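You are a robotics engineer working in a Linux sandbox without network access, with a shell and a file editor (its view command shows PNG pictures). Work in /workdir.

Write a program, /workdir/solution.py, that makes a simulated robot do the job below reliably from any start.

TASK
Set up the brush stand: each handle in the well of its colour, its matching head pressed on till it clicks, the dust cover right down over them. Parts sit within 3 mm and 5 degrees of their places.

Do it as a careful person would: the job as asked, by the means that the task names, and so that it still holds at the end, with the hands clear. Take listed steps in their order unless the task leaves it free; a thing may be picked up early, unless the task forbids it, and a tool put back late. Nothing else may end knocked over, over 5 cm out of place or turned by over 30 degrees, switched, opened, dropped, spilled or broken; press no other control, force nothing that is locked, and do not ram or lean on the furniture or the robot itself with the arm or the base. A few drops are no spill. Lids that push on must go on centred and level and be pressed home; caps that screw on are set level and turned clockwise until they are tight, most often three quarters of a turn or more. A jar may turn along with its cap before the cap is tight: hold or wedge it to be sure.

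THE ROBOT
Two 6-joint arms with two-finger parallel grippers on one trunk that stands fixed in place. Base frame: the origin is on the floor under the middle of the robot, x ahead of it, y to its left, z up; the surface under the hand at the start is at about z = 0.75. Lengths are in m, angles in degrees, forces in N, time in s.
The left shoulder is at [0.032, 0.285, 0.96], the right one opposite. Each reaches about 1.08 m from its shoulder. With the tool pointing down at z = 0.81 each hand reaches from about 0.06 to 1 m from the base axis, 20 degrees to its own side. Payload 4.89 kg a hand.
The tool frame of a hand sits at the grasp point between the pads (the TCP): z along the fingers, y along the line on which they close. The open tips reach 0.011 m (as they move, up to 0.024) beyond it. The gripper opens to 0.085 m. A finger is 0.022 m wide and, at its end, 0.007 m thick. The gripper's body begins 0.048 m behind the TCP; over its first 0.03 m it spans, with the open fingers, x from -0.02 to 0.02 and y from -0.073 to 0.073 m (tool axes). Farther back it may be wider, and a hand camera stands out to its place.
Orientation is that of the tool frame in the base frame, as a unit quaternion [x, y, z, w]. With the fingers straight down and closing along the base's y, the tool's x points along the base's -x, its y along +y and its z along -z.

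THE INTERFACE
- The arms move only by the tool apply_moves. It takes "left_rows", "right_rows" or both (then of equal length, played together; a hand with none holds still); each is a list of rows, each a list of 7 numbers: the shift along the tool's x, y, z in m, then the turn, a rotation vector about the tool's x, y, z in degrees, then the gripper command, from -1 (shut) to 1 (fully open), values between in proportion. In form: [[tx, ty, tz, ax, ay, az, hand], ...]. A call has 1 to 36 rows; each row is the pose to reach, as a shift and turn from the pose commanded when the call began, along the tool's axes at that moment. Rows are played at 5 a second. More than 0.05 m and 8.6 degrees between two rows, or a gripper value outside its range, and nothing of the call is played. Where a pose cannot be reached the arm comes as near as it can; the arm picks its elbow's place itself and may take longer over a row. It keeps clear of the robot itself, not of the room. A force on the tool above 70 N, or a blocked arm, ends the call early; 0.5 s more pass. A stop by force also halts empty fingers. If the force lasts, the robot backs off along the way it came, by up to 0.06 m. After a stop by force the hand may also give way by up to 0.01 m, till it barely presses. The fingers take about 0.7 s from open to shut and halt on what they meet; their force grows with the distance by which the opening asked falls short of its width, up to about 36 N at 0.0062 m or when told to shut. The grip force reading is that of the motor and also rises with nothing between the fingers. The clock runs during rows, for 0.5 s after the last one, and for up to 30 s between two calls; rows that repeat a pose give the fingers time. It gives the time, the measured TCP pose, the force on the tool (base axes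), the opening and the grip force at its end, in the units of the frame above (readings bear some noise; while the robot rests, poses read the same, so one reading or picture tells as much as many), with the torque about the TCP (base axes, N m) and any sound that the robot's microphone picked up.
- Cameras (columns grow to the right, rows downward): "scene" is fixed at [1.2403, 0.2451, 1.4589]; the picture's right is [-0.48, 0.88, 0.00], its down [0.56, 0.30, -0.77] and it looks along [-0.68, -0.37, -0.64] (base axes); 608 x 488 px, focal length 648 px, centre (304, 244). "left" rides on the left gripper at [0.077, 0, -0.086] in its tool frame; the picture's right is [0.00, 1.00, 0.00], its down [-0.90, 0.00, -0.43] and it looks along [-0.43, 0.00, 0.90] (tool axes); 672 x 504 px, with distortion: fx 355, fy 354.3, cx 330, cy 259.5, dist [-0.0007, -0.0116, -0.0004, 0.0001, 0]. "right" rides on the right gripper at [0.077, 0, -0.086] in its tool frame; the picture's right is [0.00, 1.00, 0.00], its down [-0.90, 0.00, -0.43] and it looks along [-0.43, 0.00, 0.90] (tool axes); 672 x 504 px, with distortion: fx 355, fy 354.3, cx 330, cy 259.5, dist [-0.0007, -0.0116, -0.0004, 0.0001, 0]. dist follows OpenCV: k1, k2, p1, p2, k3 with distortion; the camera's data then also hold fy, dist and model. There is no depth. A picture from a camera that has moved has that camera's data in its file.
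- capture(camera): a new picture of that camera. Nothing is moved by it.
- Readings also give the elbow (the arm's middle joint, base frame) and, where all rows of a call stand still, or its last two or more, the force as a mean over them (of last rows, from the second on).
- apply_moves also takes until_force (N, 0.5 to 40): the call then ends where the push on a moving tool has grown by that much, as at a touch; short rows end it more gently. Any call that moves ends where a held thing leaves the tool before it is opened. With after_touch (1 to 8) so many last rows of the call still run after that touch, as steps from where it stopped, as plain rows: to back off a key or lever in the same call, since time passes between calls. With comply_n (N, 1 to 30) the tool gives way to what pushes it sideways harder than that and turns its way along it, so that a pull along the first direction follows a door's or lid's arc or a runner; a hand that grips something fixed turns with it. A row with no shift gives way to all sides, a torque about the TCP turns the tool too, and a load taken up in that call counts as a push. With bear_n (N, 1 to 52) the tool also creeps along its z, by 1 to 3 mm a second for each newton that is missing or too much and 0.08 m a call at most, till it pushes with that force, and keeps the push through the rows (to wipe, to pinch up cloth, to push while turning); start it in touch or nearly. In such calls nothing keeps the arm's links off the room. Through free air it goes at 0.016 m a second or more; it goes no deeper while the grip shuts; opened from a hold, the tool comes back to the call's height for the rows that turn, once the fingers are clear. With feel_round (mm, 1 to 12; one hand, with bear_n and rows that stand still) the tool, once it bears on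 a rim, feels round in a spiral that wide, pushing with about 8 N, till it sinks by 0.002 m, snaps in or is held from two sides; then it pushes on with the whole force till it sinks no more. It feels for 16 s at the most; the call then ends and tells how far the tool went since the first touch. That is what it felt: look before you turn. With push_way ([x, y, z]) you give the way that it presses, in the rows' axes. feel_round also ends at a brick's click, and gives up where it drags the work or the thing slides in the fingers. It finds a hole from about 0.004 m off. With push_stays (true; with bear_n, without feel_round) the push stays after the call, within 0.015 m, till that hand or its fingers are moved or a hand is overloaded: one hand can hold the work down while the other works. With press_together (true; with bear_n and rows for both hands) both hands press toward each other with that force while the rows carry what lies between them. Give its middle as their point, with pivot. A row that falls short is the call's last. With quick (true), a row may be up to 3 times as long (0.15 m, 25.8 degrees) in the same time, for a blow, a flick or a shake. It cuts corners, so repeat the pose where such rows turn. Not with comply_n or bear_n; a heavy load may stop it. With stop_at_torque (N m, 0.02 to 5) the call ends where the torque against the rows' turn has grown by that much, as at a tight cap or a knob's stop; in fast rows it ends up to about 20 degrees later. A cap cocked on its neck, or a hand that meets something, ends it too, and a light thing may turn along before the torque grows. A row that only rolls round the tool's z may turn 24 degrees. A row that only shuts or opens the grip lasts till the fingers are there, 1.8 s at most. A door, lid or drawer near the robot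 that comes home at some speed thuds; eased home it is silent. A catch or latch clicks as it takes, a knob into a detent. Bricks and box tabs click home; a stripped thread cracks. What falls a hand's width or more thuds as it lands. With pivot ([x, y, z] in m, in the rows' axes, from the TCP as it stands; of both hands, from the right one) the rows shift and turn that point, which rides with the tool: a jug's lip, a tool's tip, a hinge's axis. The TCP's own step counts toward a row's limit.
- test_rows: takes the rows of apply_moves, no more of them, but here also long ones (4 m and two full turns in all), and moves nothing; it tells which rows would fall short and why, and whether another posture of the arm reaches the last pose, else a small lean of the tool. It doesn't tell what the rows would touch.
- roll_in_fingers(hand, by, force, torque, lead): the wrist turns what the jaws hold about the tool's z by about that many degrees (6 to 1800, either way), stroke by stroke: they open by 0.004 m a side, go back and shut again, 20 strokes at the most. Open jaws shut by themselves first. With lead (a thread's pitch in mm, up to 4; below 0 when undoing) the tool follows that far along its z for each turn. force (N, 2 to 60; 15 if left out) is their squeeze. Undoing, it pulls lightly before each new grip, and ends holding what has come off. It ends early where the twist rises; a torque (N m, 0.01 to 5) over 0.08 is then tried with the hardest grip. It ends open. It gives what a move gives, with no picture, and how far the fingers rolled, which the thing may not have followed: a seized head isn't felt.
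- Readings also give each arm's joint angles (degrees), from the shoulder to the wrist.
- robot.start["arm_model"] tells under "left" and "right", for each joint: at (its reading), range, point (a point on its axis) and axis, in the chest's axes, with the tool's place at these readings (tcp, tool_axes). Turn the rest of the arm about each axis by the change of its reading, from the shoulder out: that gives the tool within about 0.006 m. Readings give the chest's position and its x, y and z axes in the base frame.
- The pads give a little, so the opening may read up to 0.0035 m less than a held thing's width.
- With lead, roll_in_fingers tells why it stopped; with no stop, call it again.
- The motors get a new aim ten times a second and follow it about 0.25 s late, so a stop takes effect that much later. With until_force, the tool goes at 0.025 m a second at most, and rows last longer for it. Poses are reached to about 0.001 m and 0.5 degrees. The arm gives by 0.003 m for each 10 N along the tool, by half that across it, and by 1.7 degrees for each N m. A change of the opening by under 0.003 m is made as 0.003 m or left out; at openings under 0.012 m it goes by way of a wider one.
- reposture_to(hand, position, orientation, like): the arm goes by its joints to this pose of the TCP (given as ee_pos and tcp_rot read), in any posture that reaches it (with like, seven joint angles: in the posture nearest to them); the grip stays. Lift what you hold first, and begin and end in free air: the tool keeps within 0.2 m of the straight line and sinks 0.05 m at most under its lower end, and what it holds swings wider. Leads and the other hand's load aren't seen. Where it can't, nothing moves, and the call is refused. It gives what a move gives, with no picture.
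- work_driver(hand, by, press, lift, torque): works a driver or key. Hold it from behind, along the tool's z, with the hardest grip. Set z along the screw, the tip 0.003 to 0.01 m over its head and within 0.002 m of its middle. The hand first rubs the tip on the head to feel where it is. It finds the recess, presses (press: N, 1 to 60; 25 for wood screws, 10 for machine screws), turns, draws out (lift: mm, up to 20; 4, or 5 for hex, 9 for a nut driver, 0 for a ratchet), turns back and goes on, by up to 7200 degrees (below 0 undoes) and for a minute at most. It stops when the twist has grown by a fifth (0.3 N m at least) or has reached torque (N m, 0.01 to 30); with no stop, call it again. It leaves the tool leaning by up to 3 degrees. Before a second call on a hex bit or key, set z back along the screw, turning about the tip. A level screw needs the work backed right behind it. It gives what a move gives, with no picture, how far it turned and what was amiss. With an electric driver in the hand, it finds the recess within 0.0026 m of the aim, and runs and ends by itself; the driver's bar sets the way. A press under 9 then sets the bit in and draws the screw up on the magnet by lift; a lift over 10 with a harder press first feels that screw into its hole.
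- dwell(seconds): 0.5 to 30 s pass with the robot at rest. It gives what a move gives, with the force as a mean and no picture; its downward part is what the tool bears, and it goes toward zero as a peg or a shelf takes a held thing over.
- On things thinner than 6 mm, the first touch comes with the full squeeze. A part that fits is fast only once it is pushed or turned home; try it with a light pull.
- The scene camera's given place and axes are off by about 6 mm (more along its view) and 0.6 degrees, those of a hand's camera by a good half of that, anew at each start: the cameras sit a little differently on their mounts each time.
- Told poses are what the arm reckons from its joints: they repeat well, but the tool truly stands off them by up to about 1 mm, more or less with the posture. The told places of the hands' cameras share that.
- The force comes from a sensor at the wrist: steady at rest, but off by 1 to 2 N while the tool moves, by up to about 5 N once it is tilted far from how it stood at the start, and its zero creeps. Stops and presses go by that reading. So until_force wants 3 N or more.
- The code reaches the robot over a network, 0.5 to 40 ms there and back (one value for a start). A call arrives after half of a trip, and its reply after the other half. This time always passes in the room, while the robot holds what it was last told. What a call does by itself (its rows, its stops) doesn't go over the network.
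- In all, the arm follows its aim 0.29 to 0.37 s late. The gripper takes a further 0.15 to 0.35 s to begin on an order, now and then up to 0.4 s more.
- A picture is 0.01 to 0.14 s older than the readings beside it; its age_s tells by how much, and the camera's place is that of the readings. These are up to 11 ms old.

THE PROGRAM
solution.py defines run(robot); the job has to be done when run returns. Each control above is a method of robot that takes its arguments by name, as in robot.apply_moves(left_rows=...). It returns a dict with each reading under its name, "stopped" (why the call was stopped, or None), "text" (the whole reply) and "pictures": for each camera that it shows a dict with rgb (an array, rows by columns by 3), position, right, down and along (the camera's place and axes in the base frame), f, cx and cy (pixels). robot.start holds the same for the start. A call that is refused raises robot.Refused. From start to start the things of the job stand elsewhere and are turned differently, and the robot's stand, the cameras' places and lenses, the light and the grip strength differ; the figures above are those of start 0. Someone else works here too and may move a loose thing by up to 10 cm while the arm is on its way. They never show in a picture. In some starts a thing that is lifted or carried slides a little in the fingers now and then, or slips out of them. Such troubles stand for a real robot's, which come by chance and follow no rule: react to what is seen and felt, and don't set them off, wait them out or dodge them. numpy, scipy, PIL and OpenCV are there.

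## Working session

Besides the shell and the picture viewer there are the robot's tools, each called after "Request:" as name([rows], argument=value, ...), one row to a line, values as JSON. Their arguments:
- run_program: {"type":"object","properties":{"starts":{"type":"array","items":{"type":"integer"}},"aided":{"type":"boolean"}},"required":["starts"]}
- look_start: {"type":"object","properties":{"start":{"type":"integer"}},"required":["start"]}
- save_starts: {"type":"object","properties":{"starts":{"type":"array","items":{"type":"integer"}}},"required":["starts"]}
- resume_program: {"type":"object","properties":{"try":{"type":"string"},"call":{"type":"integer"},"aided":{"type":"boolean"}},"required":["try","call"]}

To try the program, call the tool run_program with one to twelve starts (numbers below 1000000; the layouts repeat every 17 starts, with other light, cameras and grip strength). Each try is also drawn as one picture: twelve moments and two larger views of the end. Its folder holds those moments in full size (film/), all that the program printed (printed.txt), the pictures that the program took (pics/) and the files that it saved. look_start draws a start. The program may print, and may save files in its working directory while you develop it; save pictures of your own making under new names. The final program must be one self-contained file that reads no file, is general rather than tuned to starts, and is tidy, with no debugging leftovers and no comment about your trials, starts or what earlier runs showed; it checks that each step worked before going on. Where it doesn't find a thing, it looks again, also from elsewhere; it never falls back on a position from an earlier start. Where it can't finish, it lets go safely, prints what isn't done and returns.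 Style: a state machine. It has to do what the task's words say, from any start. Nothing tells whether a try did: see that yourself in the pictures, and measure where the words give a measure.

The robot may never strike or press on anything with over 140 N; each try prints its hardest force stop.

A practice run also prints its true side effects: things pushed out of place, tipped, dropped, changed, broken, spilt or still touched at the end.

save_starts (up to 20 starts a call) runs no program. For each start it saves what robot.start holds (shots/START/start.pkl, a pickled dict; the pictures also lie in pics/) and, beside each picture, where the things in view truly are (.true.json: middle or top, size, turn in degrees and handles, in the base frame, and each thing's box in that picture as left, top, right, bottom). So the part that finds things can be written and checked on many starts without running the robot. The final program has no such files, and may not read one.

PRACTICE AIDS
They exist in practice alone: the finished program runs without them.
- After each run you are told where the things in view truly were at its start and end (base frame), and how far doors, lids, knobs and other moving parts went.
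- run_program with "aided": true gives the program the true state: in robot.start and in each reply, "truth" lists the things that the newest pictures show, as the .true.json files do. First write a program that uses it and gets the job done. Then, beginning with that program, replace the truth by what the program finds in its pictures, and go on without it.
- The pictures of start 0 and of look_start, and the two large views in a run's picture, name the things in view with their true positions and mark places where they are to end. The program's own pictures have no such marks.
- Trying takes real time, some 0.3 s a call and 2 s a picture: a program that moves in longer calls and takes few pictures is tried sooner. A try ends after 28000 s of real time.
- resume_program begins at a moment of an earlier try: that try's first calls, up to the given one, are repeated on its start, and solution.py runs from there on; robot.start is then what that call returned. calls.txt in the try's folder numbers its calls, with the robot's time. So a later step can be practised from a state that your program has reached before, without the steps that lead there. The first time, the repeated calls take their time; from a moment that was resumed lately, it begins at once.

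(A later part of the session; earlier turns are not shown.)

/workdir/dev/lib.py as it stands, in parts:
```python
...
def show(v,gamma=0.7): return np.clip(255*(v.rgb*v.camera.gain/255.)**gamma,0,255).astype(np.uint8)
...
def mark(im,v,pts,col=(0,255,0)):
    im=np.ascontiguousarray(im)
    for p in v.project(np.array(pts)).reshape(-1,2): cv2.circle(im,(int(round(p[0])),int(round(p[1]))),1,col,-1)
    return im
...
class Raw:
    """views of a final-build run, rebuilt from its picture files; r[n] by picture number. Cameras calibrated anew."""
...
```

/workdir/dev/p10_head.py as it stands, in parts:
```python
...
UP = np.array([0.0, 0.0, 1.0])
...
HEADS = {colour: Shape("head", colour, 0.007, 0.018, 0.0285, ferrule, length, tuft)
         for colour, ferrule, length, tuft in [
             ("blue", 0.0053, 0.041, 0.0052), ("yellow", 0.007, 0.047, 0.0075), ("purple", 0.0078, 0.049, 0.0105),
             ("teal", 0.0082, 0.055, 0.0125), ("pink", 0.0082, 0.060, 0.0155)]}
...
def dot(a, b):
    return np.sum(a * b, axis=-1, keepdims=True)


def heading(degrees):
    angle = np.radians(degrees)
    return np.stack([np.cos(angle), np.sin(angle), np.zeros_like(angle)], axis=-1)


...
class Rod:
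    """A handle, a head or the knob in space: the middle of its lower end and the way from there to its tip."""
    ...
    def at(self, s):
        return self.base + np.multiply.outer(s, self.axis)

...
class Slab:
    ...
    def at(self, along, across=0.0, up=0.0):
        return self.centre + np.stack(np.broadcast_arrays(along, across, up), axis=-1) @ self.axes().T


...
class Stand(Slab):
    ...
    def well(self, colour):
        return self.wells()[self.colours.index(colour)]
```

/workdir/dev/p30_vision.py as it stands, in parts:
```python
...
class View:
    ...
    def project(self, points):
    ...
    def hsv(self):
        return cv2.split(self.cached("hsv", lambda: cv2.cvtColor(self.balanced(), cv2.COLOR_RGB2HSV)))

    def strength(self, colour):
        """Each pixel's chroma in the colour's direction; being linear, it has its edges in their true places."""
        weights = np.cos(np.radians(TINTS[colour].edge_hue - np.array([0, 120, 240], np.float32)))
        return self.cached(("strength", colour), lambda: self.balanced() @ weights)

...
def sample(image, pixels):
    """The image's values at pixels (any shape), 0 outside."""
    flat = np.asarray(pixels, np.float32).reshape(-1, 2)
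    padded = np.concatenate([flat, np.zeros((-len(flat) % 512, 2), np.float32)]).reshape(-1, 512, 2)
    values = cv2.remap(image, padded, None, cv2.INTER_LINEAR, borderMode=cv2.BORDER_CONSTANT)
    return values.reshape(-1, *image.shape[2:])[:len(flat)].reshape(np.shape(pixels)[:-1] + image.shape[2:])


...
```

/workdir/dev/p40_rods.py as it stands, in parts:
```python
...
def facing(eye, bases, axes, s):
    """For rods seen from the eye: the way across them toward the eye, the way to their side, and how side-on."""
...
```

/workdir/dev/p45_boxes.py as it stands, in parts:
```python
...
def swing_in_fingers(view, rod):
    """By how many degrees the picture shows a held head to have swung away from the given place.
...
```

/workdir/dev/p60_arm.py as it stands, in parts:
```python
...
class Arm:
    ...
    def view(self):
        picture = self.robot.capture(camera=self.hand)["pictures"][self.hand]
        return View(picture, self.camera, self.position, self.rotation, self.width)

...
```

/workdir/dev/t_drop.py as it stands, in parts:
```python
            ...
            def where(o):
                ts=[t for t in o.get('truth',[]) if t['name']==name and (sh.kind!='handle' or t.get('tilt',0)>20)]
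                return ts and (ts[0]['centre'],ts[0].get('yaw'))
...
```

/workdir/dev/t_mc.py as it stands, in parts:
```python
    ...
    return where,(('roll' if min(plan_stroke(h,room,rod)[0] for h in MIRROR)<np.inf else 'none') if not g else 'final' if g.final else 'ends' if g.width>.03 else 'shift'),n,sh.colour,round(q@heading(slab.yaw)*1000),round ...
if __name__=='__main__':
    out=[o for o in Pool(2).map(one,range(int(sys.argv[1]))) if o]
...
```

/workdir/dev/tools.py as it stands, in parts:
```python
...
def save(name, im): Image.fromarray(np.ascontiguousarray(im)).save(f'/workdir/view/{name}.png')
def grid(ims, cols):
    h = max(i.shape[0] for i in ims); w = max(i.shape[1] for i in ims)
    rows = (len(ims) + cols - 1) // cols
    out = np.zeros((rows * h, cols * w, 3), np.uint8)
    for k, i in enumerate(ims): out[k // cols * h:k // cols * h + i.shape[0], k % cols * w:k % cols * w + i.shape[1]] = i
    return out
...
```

```bash
cd /workdir/dev; cat p40_rods.py
```

```text
# ---------------------------------------------------------------- finding handles and heads

def facing(eye, bases, axes, s):
    """For rods seen from the eye: the way across them toward the eye, the way to their side, and how side-on."""
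    sight = unit(eye - bases - s * axes)
    side = np.cross(axes, sight)
    side_on = np.linalg.norm(side, axis=-1)
    side = unit(side)
    return np.cross(side, axes), side, side_on


def behind_tuft(eye, points, shape, bases, axes):
    """Whether a head's own bristles stand between the eye and the points."""
    if not shape.tuft_radius:
        return np.zeros(points.shape[:-1], bool)
    way, to_tuft = unit(eye - points), bases + axes * (shape.length - shape.tuft_radius) - points
    return (dot(way, to_tuft)[..., 0] > 0) & (np.linalg.norm(np.cross(way, to_tuft), axis=-1) < shape.tuft_radius)


def likeness(views, shape, bases, axes):
    """For each supposed place of a rod, how well the pictures show it there: up to 1.

    Of a standing handle only the upper half counts."""
    bases, axes, r, end = bases[:, None], axes[:, None], shape.radius, shape.body_end
    body = [(s, angle, r) for s in np.linspace(0.002, end - 0.002, 4) for angle in (-45, 0, 45)]
    gold = [(s, angle, min(r, shape.gold_radius)) for s in (end + 0.003, end + 0.008) for angle in (-25, 25)]
    beside = [(s, angle, r + 0.003) for s in np.linspace(0.002, end, 4) for angle in (-90, 90)]
    beyond = [(shape.gold_end + 0.005, angle, r) for angle in (-30, 0, 30)]
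    if shape.kind == "head":
        beyond += [(-0.006, angle, r) for angle in (-60, 60, 0)]
    s, angle, radius = np.array(body + gold + beside + beyond).T[..., None]
    body, gold, beside, beyond = np.split(np.arange(len(s)), np.cumsum([len(body), len(gold), len(beside)]))
    if shape.kind == "handle":
        s = np.where((axes[..., 2:] > 0.9) & (s < end), (s + end) / 2, s)
    scores, weights = [], []
    for view in views:
        toward, side, side_on = facing(view.eye, bases, axes, end / 2)
        points = bases + s * axes + radius * (np.cos(np.radians(angle)) * toward + np.sin(np.radians(angle)) * side)
        pixels = view.project(points)
        seen = (sample(view.free(), pixels) > 0.99) & ~behind_tuft(view.eye, points, shape, bases, axes)

        def share(colour, group):
            values = sample(view.mask(colour), pixels[:, group]) * seen[:, group]
            return values.sum(axis=1) / np.maximum(seen[:, group].sum(axis=1), 1)

        capped = 0.25 * share("yellow", gold) + 0.15 * (share("gold", gold) - share("gold", body))
        scores.append(share(shape.colour, body) * (0.6 + capped)
                      - 0.6 * share(shape.colour, beside) - 0.4 * share(shape.colour, beyond))
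        weights.append(seen[:, body].mean(axis=1) * ramp(side_on[:, 0], 0.25, 0.7))
    weights = np.array(weights) * (0.4 + np.clip(scores, 0, 1))
    return (np.array(scores) * weights).sum(axis=0) / np.maximum(weights.sum(axis=0), 1.2)


def resting_guesses(view, pixel, shape, room):
    """Ways in which a rod may stand, lie or lean, given the pixel of the middle of its coloured body."""
    bases, axes, table_z, high = [], [], room.table_z, STAND_HEIGHT + shape.radius
    heights = [shape.radius + 0.001, 0.016, 0.027] + [high] * room.over_stand(view.at_height(pixel, table_z + high)[0])
    if shape.kind == "head":
        standing = [(0.0, 0.008), (0.008, 0.008)]
        lying = itertools.product(heights, (-25, 0, 15, 35, 55), range(0, 360, 20))
    else:
        standing = itertools.product((0.008, 0.012), (0.045, 0.052, 0.06))
        lying = itertools.product(heights, range(-60, 61, 15), range(0, 360, 10))
    for floor, middle in standing:
        bases.append(view.at_height(pixel, table_z + floor + middle)[0] - middle * UP)
        axes.append(UP)
    heights, rises, yaws = np.array(list(lying)).T
    rises, ray = np.radians(rises)[:, None], view.rays(pixel)[0]
    leaning = heading(yaws) * np.cos(rises) + UP * np.sin(rises)
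    heights = table_z + heights[:, None] + shape.body_end / 2 * np.maximum(np.abs(np.sin(rises)) - 0.1, 0)
    middles = view.eye + ray * (heights - view.eye[2]) / min(ray[2], -1e-3)
    return np.concatenate([bases, middles - leaning * shape.body_end / 2]), np.concatenate([axes, leaning])


def polish(views, rod, spread=0.003):
    """The most alike place of a rod near the given one, and its likeness."""
    random, shape, half = np.random.default_rng(0), rod.shape, rod.shape.body_end / 2
    middle, axis = rod.at(half), rod.axis
    for sigma in spread * 0.7 ** np.arange(6):
        middles = middle + random.normal(0, sigma, (120, 3))
        axes = unit(axis + random.normal(0, sigma / (half + 0.015), (120, 3)))
        middles[0], axes[0] = middle, axis
        best = np.argsort(likeness(views, shape, middles - half * axes, axes))[-8:]
        middle, axis = middles[best].mean(axis=0), unit(axes[best].mean(axis=0))
    rod = Rod(shape, middle - half * axis, axis)
    return rod, float(likeness(views, shape, rod.base[None], axis[None])[0])


def second_best(scores):
    """What two pictures agree on, where there are two."""
    return sorted(scores)[-2:][0]


def agreement(views, rod):
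    return second_best([likeness([view, view], rod.shape, rod.base[None], rod.axis[None])[0] for view in views])


def search_rod(views, shape, room):
    """The best match for a rod, where it was last seen or else anywhere in the pictures, or None."""
    last, table_z = room.rods.get(shape), room.table_z
    if last:
        rod, score = polish(views, last, 0.002)
        if score > 0.65 and agreement(views, rod) > 0.55 and room.could_hold(rod):
            return rod
    seeds = [(1.0, last)] if last else []
    for view in views:
        for pixel, area in view.blobs(shape.colour, 15):
            distance = np.linalg.norm(view.at_height(pixel, table_z + 0.01)[0] - view.eye)
            full = 2 * shape.radius * (shape.body_end + shape.radius) * (view.focal[0] / distance) ** 2
            if distance < 0.45 and 0.1 < area / full < 3.5:
                bases, axes = resting_guesses(view, pixel, shape, room)
                scores = likeness(views, shape, bases, axes)
                kinds = np.digitize(np.abs(axes[:, 2]), (0.3, 0.99))
                for kind in range(3):
                    best = np.argmax(np.where(kinds == kind, scores, -1))
                    seeds.append((scores[best], Rod(shape, bases[best], axes[best])))
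    seeds.sort(key=lambda seed: -seed[0])
    found = [polish(views, rod) for score, rod in seeds[:10] if score > 0.15]
    found = [(rod, score) for rod, score in found
             if score > 0.55 and agreement(views, rod) > 0.42 and room.could_hold(rod)]
    return max(found, key=lambda pair: pair[1], default=[None])[0]


def sits_on(head, seat):
    """Whether a head sits on its own handle, be it loosely or askew."""
    error = head.base - seat.base
    return head.axis[2] > 0.7 and -0.003 < error[2] < 0.012 and np.hypot(*error[:2]) < 0.006


def find_on_spigot(views, seat):
    """A head on its own handle, or None."""
    guesses = [Rod(seat.shape, seat.at(0.004), axis) for axis in [UP, *unit(UP + 0.3 * heading(np.arange(4) * 90.0))]]
    found = [polish(views, guess) for guess in guesses]
    found = [(rod, score) for rod, score in found if score > 0.55 and sits_on(rod, seat)]
    return max(found, key=lambda pair: pair[1], default=[None])[0]


def outline_plan(shape, first):
    """What makes up a rod's outline from s = first on.

    Sides are (s from, s to, radius from, radius to, colour); ends are (s, radius, way, is a free end, colour)."""
    r, end, own = shape.radius, shape.body_end, shape.colour
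    sides = [(first + 0.002, end - 0.0015, r, r, own)]
    if shape.kind == "head":
        radii = np.interp([0.2, 0.8], [0, 1], [r, shape.gold_radius])
        sides.append((end + 0.002, shape.gold_end - 0.002, *radii, "yellow"))
        ends = [(0.0, r, -1, True, own), (shape.gold_end if own == "yellow" else end, r, 1, False, own)]
    else:
        sides.append((end + 0.003, shape.gold_end - 0.0015, shape.gold_radius, shape.gold_radius, "yellow"))
        ends = [(0.0006, r - 0.001, -1, True, own), (shape.gold_end - 0.0005, 0.0033, 1, True, "yellow")]
        ends += [(end, shape.gold_radius, 1, False, own)] * (own != "yellow")
    return sides, [item for item in ends if item[0] >= first]


def first_seen(rod):
    """From where on a rod shows: the foot of a standing handle is hidden in its cup or well."""
    return 0.036 * (rod.shape.kind == "handle" and rod.upright)


def rod_outline(view, rod, first):
    """Points on a rod's outline in a picture, with their tangents, outward ways and colours."""
    toward, side, side_on = facing(view.eye, rod.base, rod.axis, (first + rod.shape.body_end) / 2)
    distance = max(np.linalg.norm(np.cross(view.eye - rod.base, rod.axis)), 0.02)
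    sides, ends = outline_plan(rod.shape, first)
    pieces = []
    for (s0, s1, r0, r1, colour), sign in itertools.product(sides, (-1, 1)):
        out = unit(sign * side + r0 / distance * toward)
        for part in np.linspace(0, 1, int(np.clip((s1 - s0) / 0.0013, 3, 16))):
            pieces.append((rod.at(s0 + part * (s1 - s0)) + (r0 + part * (r1 - r0)) * out, rod.axis, out, colour))
    for s, radius, way, free, colour in ends:
        face_shows = free and (view.eye - rod.at(s)) @ rod.axis * way > 0
        for angle in np.radians(np.linspace(-55, 55, 9)):
            out = np.cos(angle) * toward * (-1 if face_shows else 1) + np.sin(angle) * side
            pieces.append((rod.at(s) + radius * out, np.cross(rod.axis, out), way * rod.axis, colour))
    points, tangents, outward, colours = map(np.array, zip(*pieces))
    seen = ~behind_tuft(view.eye, points, rod.shape, rod.base, rod.axis) & (side_on > 0.3)
    return points[seen], tangents[seen], outward[seen], colours[seen]


def rod_edges(view, rod, first, reach):
    """The points of a rod's outline that the picture shows clearly, with their edge pixels and normals."""
    points, tangents, outward, colours = rod_outline(view, rod, first)
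    if len(points) < 6:
        return None
    pixels, normals = outline_normals(view, points, tangents, outward)
    edges, good = pixels.copy(), sample(view.free(), pixels) > 0.99
    for colour in set(colours):
        part = colours == colour
        edges[part], fall = find_edges(view.strength(colour), pixels[part], normals[part], reach)
        good[part] &= (fall > 0.02) & (sample(view.mask(colour), edges[part] - 2.5 * normals[part]) > 0.5)
    return points[good], edges[good], normals[good]


def fit_rod(views, rod, first=0.0, slack=(0.01, 0.01, 0.01, 1.0, 1.0)):
    """Move a rod until its outline (from s = first on) lies on the pictures' edges.

    slack is the doubt in the given place (across, across, along) and lean. Gives the rod and the doubt that is
    left in its place, or None where the edges are not there."""
    half, origin, frame = (first + rod.shape.body_end) / 2, rod, frame_along(rod.axis)

    def posed(x):
        axis = unit(origin.axis + frame[:, :2] @ x[3:5])
        return Rod(origin.shape, origin.at(half) + frame @ x[:3] - half * axis, axis)

    def misfit(x):
        moved = posed(x)
        swing = Rot.from_rotvec(np.cross(rod.axis, moved.axis)).as_matrix()
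        errors = [dot(view.project(moved.base + (points - rod.base) @ swing.T) - edges, normals)[:, 0] + x[5]
                  for view, (points, edges, normals) in found]
        return np.concatenate(errors + [1.5 * x[:5] / slack, 3 * x[5:]])

    def soft(squares):
        """Cauchy's loss for the edges, plain squares for the priors."""
        loss = np.stack([np.log1p(squares), 1 / (1 + squares), -1 / (1 + squares) ** 2])
        loss[:, -6:] = squares[-6:], np.ones(6), np.zeros(6)
        return loss

    x = np.zeros(6)
    for reach in (7, 4, 2.5):
        found = [(view, edges) for view in views if (edges := rod_edges(view, rod, first, reach))]
        if sum(len(edges[0]) for _, edges in found) < 15:
            return None
        fit = least_squares(misfit, x, loss=soft, f_scale=reach / 3.5, x_scale=[1e-3] * 3 + [0.03] * 2 + [1])
        x, rod = fit.x, posed(fit.x)
    if np.mean(np.abs(fit.fun) < 1.0) < 0.6:
        return None
    return rod, float(np.sqrt(np.linalg.eigvalsh(np.linalg.pinv(fit.jac.T @ fit.jac)[:3, :3])[-1]))


def height_over_support(rod, s):
    """How high the axis of a lying rod is, at s, over its lowest point."""
    shape, level = rod.shape, np.hypot(*rod.axis[:2])
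    far = (shape.length - shape.tuft_radius, shape.tuft_radius) if shape.tuft_radius else (shape.body_end, shape.radius)
    return rod.at(s)[2] - min(rod.base[2] - shape.radius * level, rod.at(far[0])[2] - far[1])


def right_way_round(views, rod):
    """A yellow rod looks much the same from either end, but its gold piece is the redder one."""
    s, lead = np.linspace(0.002, 0.007, 4)[:, None], 0.0
    for view in views:
        toward, side, _ = facing(view.eye, rod.base, rod.axis, 0.0)
        across = 0.004 * toward + np.outer([-0.002, 0.0, 0.002], side)
        pixels = view.project(rod.at(np.array([s, rod.shape.gold_end - s])) + across)
        weights = sample(view.mask("yellow") * view.free(), pixels).prod(axis=0)
        lead += np.sum(weights * np.subtract(*sample(view.hsv()[0], pixels)))
    return rod if lead >= 0 else Rod(rod.shape, rod.at(rod.shape.gold_end), -rod.axis)


def measure_rod(views, rod, table_z):
    """The exact place of a resting rod that is roughly known, or None. What nearly stands, stands plumb."""
    if rod.shape.colour == "yellow" and not rod.upright:
        rod = right_way_round(views, rod)
    first = first_seen(rod)
    fit = fit_rod(views, rod, first)
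    if fit is None:
        return None
    rod, middle = fit[0], (first + rod.shape.body_end) / 2
    if angle_between(rod.axis, UP) < (6 if rod.shape.kind == "head" else 1.5):
        plumb = Rod(rod.shape, rod.at(middle) - middle * UP, UP)
        return (fit_rod(views, plumb, first, (0.01, 0.01, 0.01, 1e-4, 1e-4)) or fit)[0]
    if not rod.upright:
        gaps = rod.base[2] - height_over_support(rod, 0.0) - table_z - np.array([0.0, BOARD_FLOOR])
        gap = gaps[np.argmin(np.abs(gaps))]
        rod.base = rod.base - (gap < 0.002) * gap * UP
    return rod
```

```bash
cd /workdir/dev; cat > t_sw.py <<'E'
from lib import *
def table(view, rod):
    shape, value = rod.shape, view.hsv()[2] + 0.04
    own, gold = view.strength(shape.colour) / value, view.strength("gold") / value
    swings, slides = np.arange(-70, 71, 5.0), np.arange(-0.01, 0.0101, 0.0005)
    axes = Rot.from_rotvec(np.outer(swings, view.rotation[:, 1]), degrees=True).apply(rod.axis)[:, None]
    bases = rod.at(shape.body_end / 2 + slides)[:, None, None] - shape.body_end / 2 * axes
    angles = np.radians(np.linspace(-60, 60, 13))[:, None]; out=[]
    for s, radius, image in [(0.0, shape.radius, -own), (shape.body_end, shape.radius, own - gold), (shape.gold_end, shape.gold_radius, gold)]:
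        toward, side, _ = facing(view.eye, bases, axes, s)
        toward = np.where((s == 0) & (dot(view.eye - bases, axes) < 0), -toward, toward)
        rim = bases + s * axes + radius * (np.cos(angles) * toward + np.sin(angles) * side)
        before, after = (sample(image, view.project(rim + step * rod.axis)) for step in (-0.0006, 0.0006))
        contrast = (before - after).mean(axis=-1)
        out.append(np.maximum(contrast, 0.95 * cv2.dilate(contrast, np.ones((5, 1)))))
    return swings,slides,np.array(out),own,gold
if __name__=='__main__':
    r=Raw('039_start6023'); v=r[222]; st=r.stand
    rod=Rod(HEADS['teal'],st.well('teal')+(-.03+.0775+.035)*UP,UP)
    print(swing_in_fingers(v,rod)); sw,sl,T,own,gold=table(v,rod); S=T.sum(0)
    for j in range(len(sw)): i=S[:,j].argmax(); print(sw[j],round(sl[i]*1000,1),S[i,j].round(2),T[:,i,j])
    c=v.project(rod.at(.015)[None])[0].astype(int); cut=lambda a:cv2.resize(a[c[1]-70:c[1]+70,c[0]-50:c[0]+50],None,fx=4,fy=4,interpolation=cv2.INTER_NEAREST)
    g=lambda a:np.repeat(np.clip(128+150*a,0,255).astype(np.uint8)[...,None],3,2)
    im=mark(show(v,.5),v,rod.at(np.array([0,.018,.0285]))-.007*heading(0))
    save('a',grid([cut(im),cut(g(own)),cut(g(gold))],3))
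E
python3 t_sw.py
```

```text
35.0
-70.0 6.0 0.39 [ 0.31  0.09 -0.02]
-65.0 5.5 0.37 [ 0.3   0.09 -0.02]
-60.0 8.0 0.37 [ 0.31  0.08 -0.02]
-55.0 9.0 0.62 [ 0.19  0.44 -0.01]
-50.0 8.5 0.98 [0.33 0.64 0.01]
-45.0 9.0 1.18 [0.33 0.63 0.22]
-40.0 8.0 1.25 [0.36 0.65 0.23]
-35.0 7.0 1.29 [0.35 0.69 0.25]
-30.0 7.0 1.26 [0.36 0.67 0.23]
-25.0 6.0 0.98 [0.11 0.65 0.22]
-20.0 4.5 0.93 [-0.    0.68  0.25]
-15.0 3.5 0.89 [0.   0.65 0.24]
-10.0 3.0 0.89 [0.   0.64 0.24]
-5.0 2.5 0.84 [0.   0.6  0.23]
0.0 2.0 0.78 [0.   0.56 0.22]
5.0 1.5 0.73 [0.   0.53 0.2 ]
10.0 1.0 0.7 [0.   0.51 0.18]
15.0 0.5 0.68 [0.   0.49 0.18]
20.0 0.5 0.65 [0.   0.47 0.18]
25.0 0.0 0.62 [0.   0.46 0.15]
30.0 0.0 0.6 [0.   0.45 0.15]
35.0 1.0 0.57 [0.   0.41 0.15]
40.0 1.5 0.53 [0.   0.38 0.15]
45.0 1.5 0.45 [0.01 0.38 0.06]
50.0 6.5 0.45 [0.31 0.05 0.09]
55.0 6.5 0.52 [0.32 0.07 0.13]
60.0 6.0 0.58 [0.31 0.14 0.14]
65.0 7.0 0.52 [0.3  0.11 0.12]
70.0 5.0 0.47 [ 0.29  0.2  -0.02]
```

View /workdir/view/a.png

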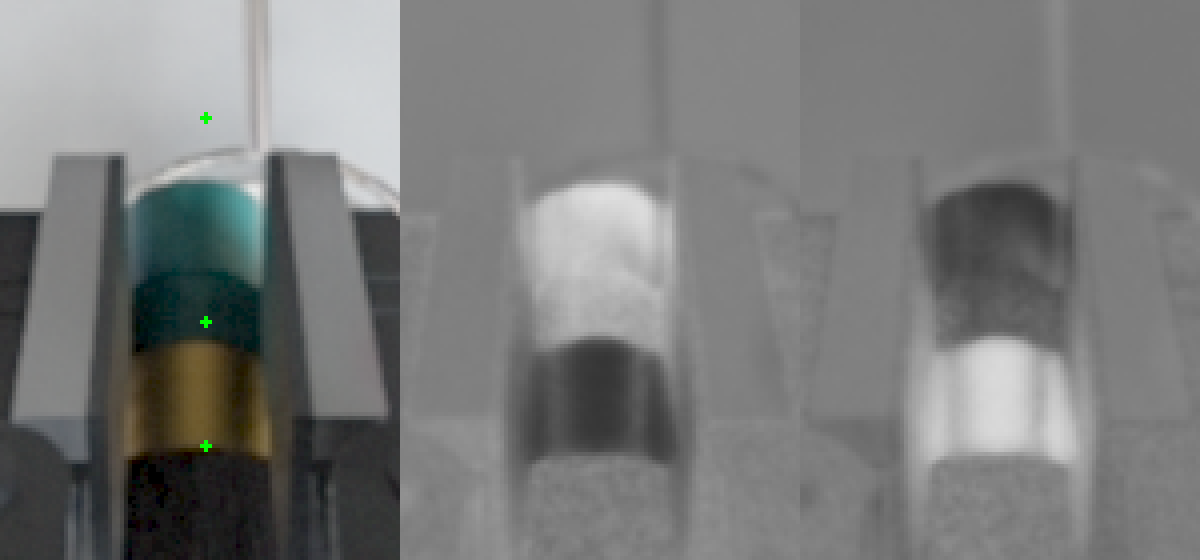

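```bash
cd /workdir; cmp solution.py dev/final_038.py.txt && echo same; wc -l solution.py dev/p*.py
```

```text
same
  2318 solution.py
   138 dev/p10_head.py
    96 dev/p20_robot.py
   153 dev/p30_vision.py
   124 dev/p35_stand.py
   267 dev/p40_rods.py
   242 dev/p45_boxes.py
   223 dev/p50_room.py
   239 dev/p60_arm.py
   297 dev/p70_plan.py
   539 dev/p80_job.py
     9 dev/pp.py
  4645 total
```

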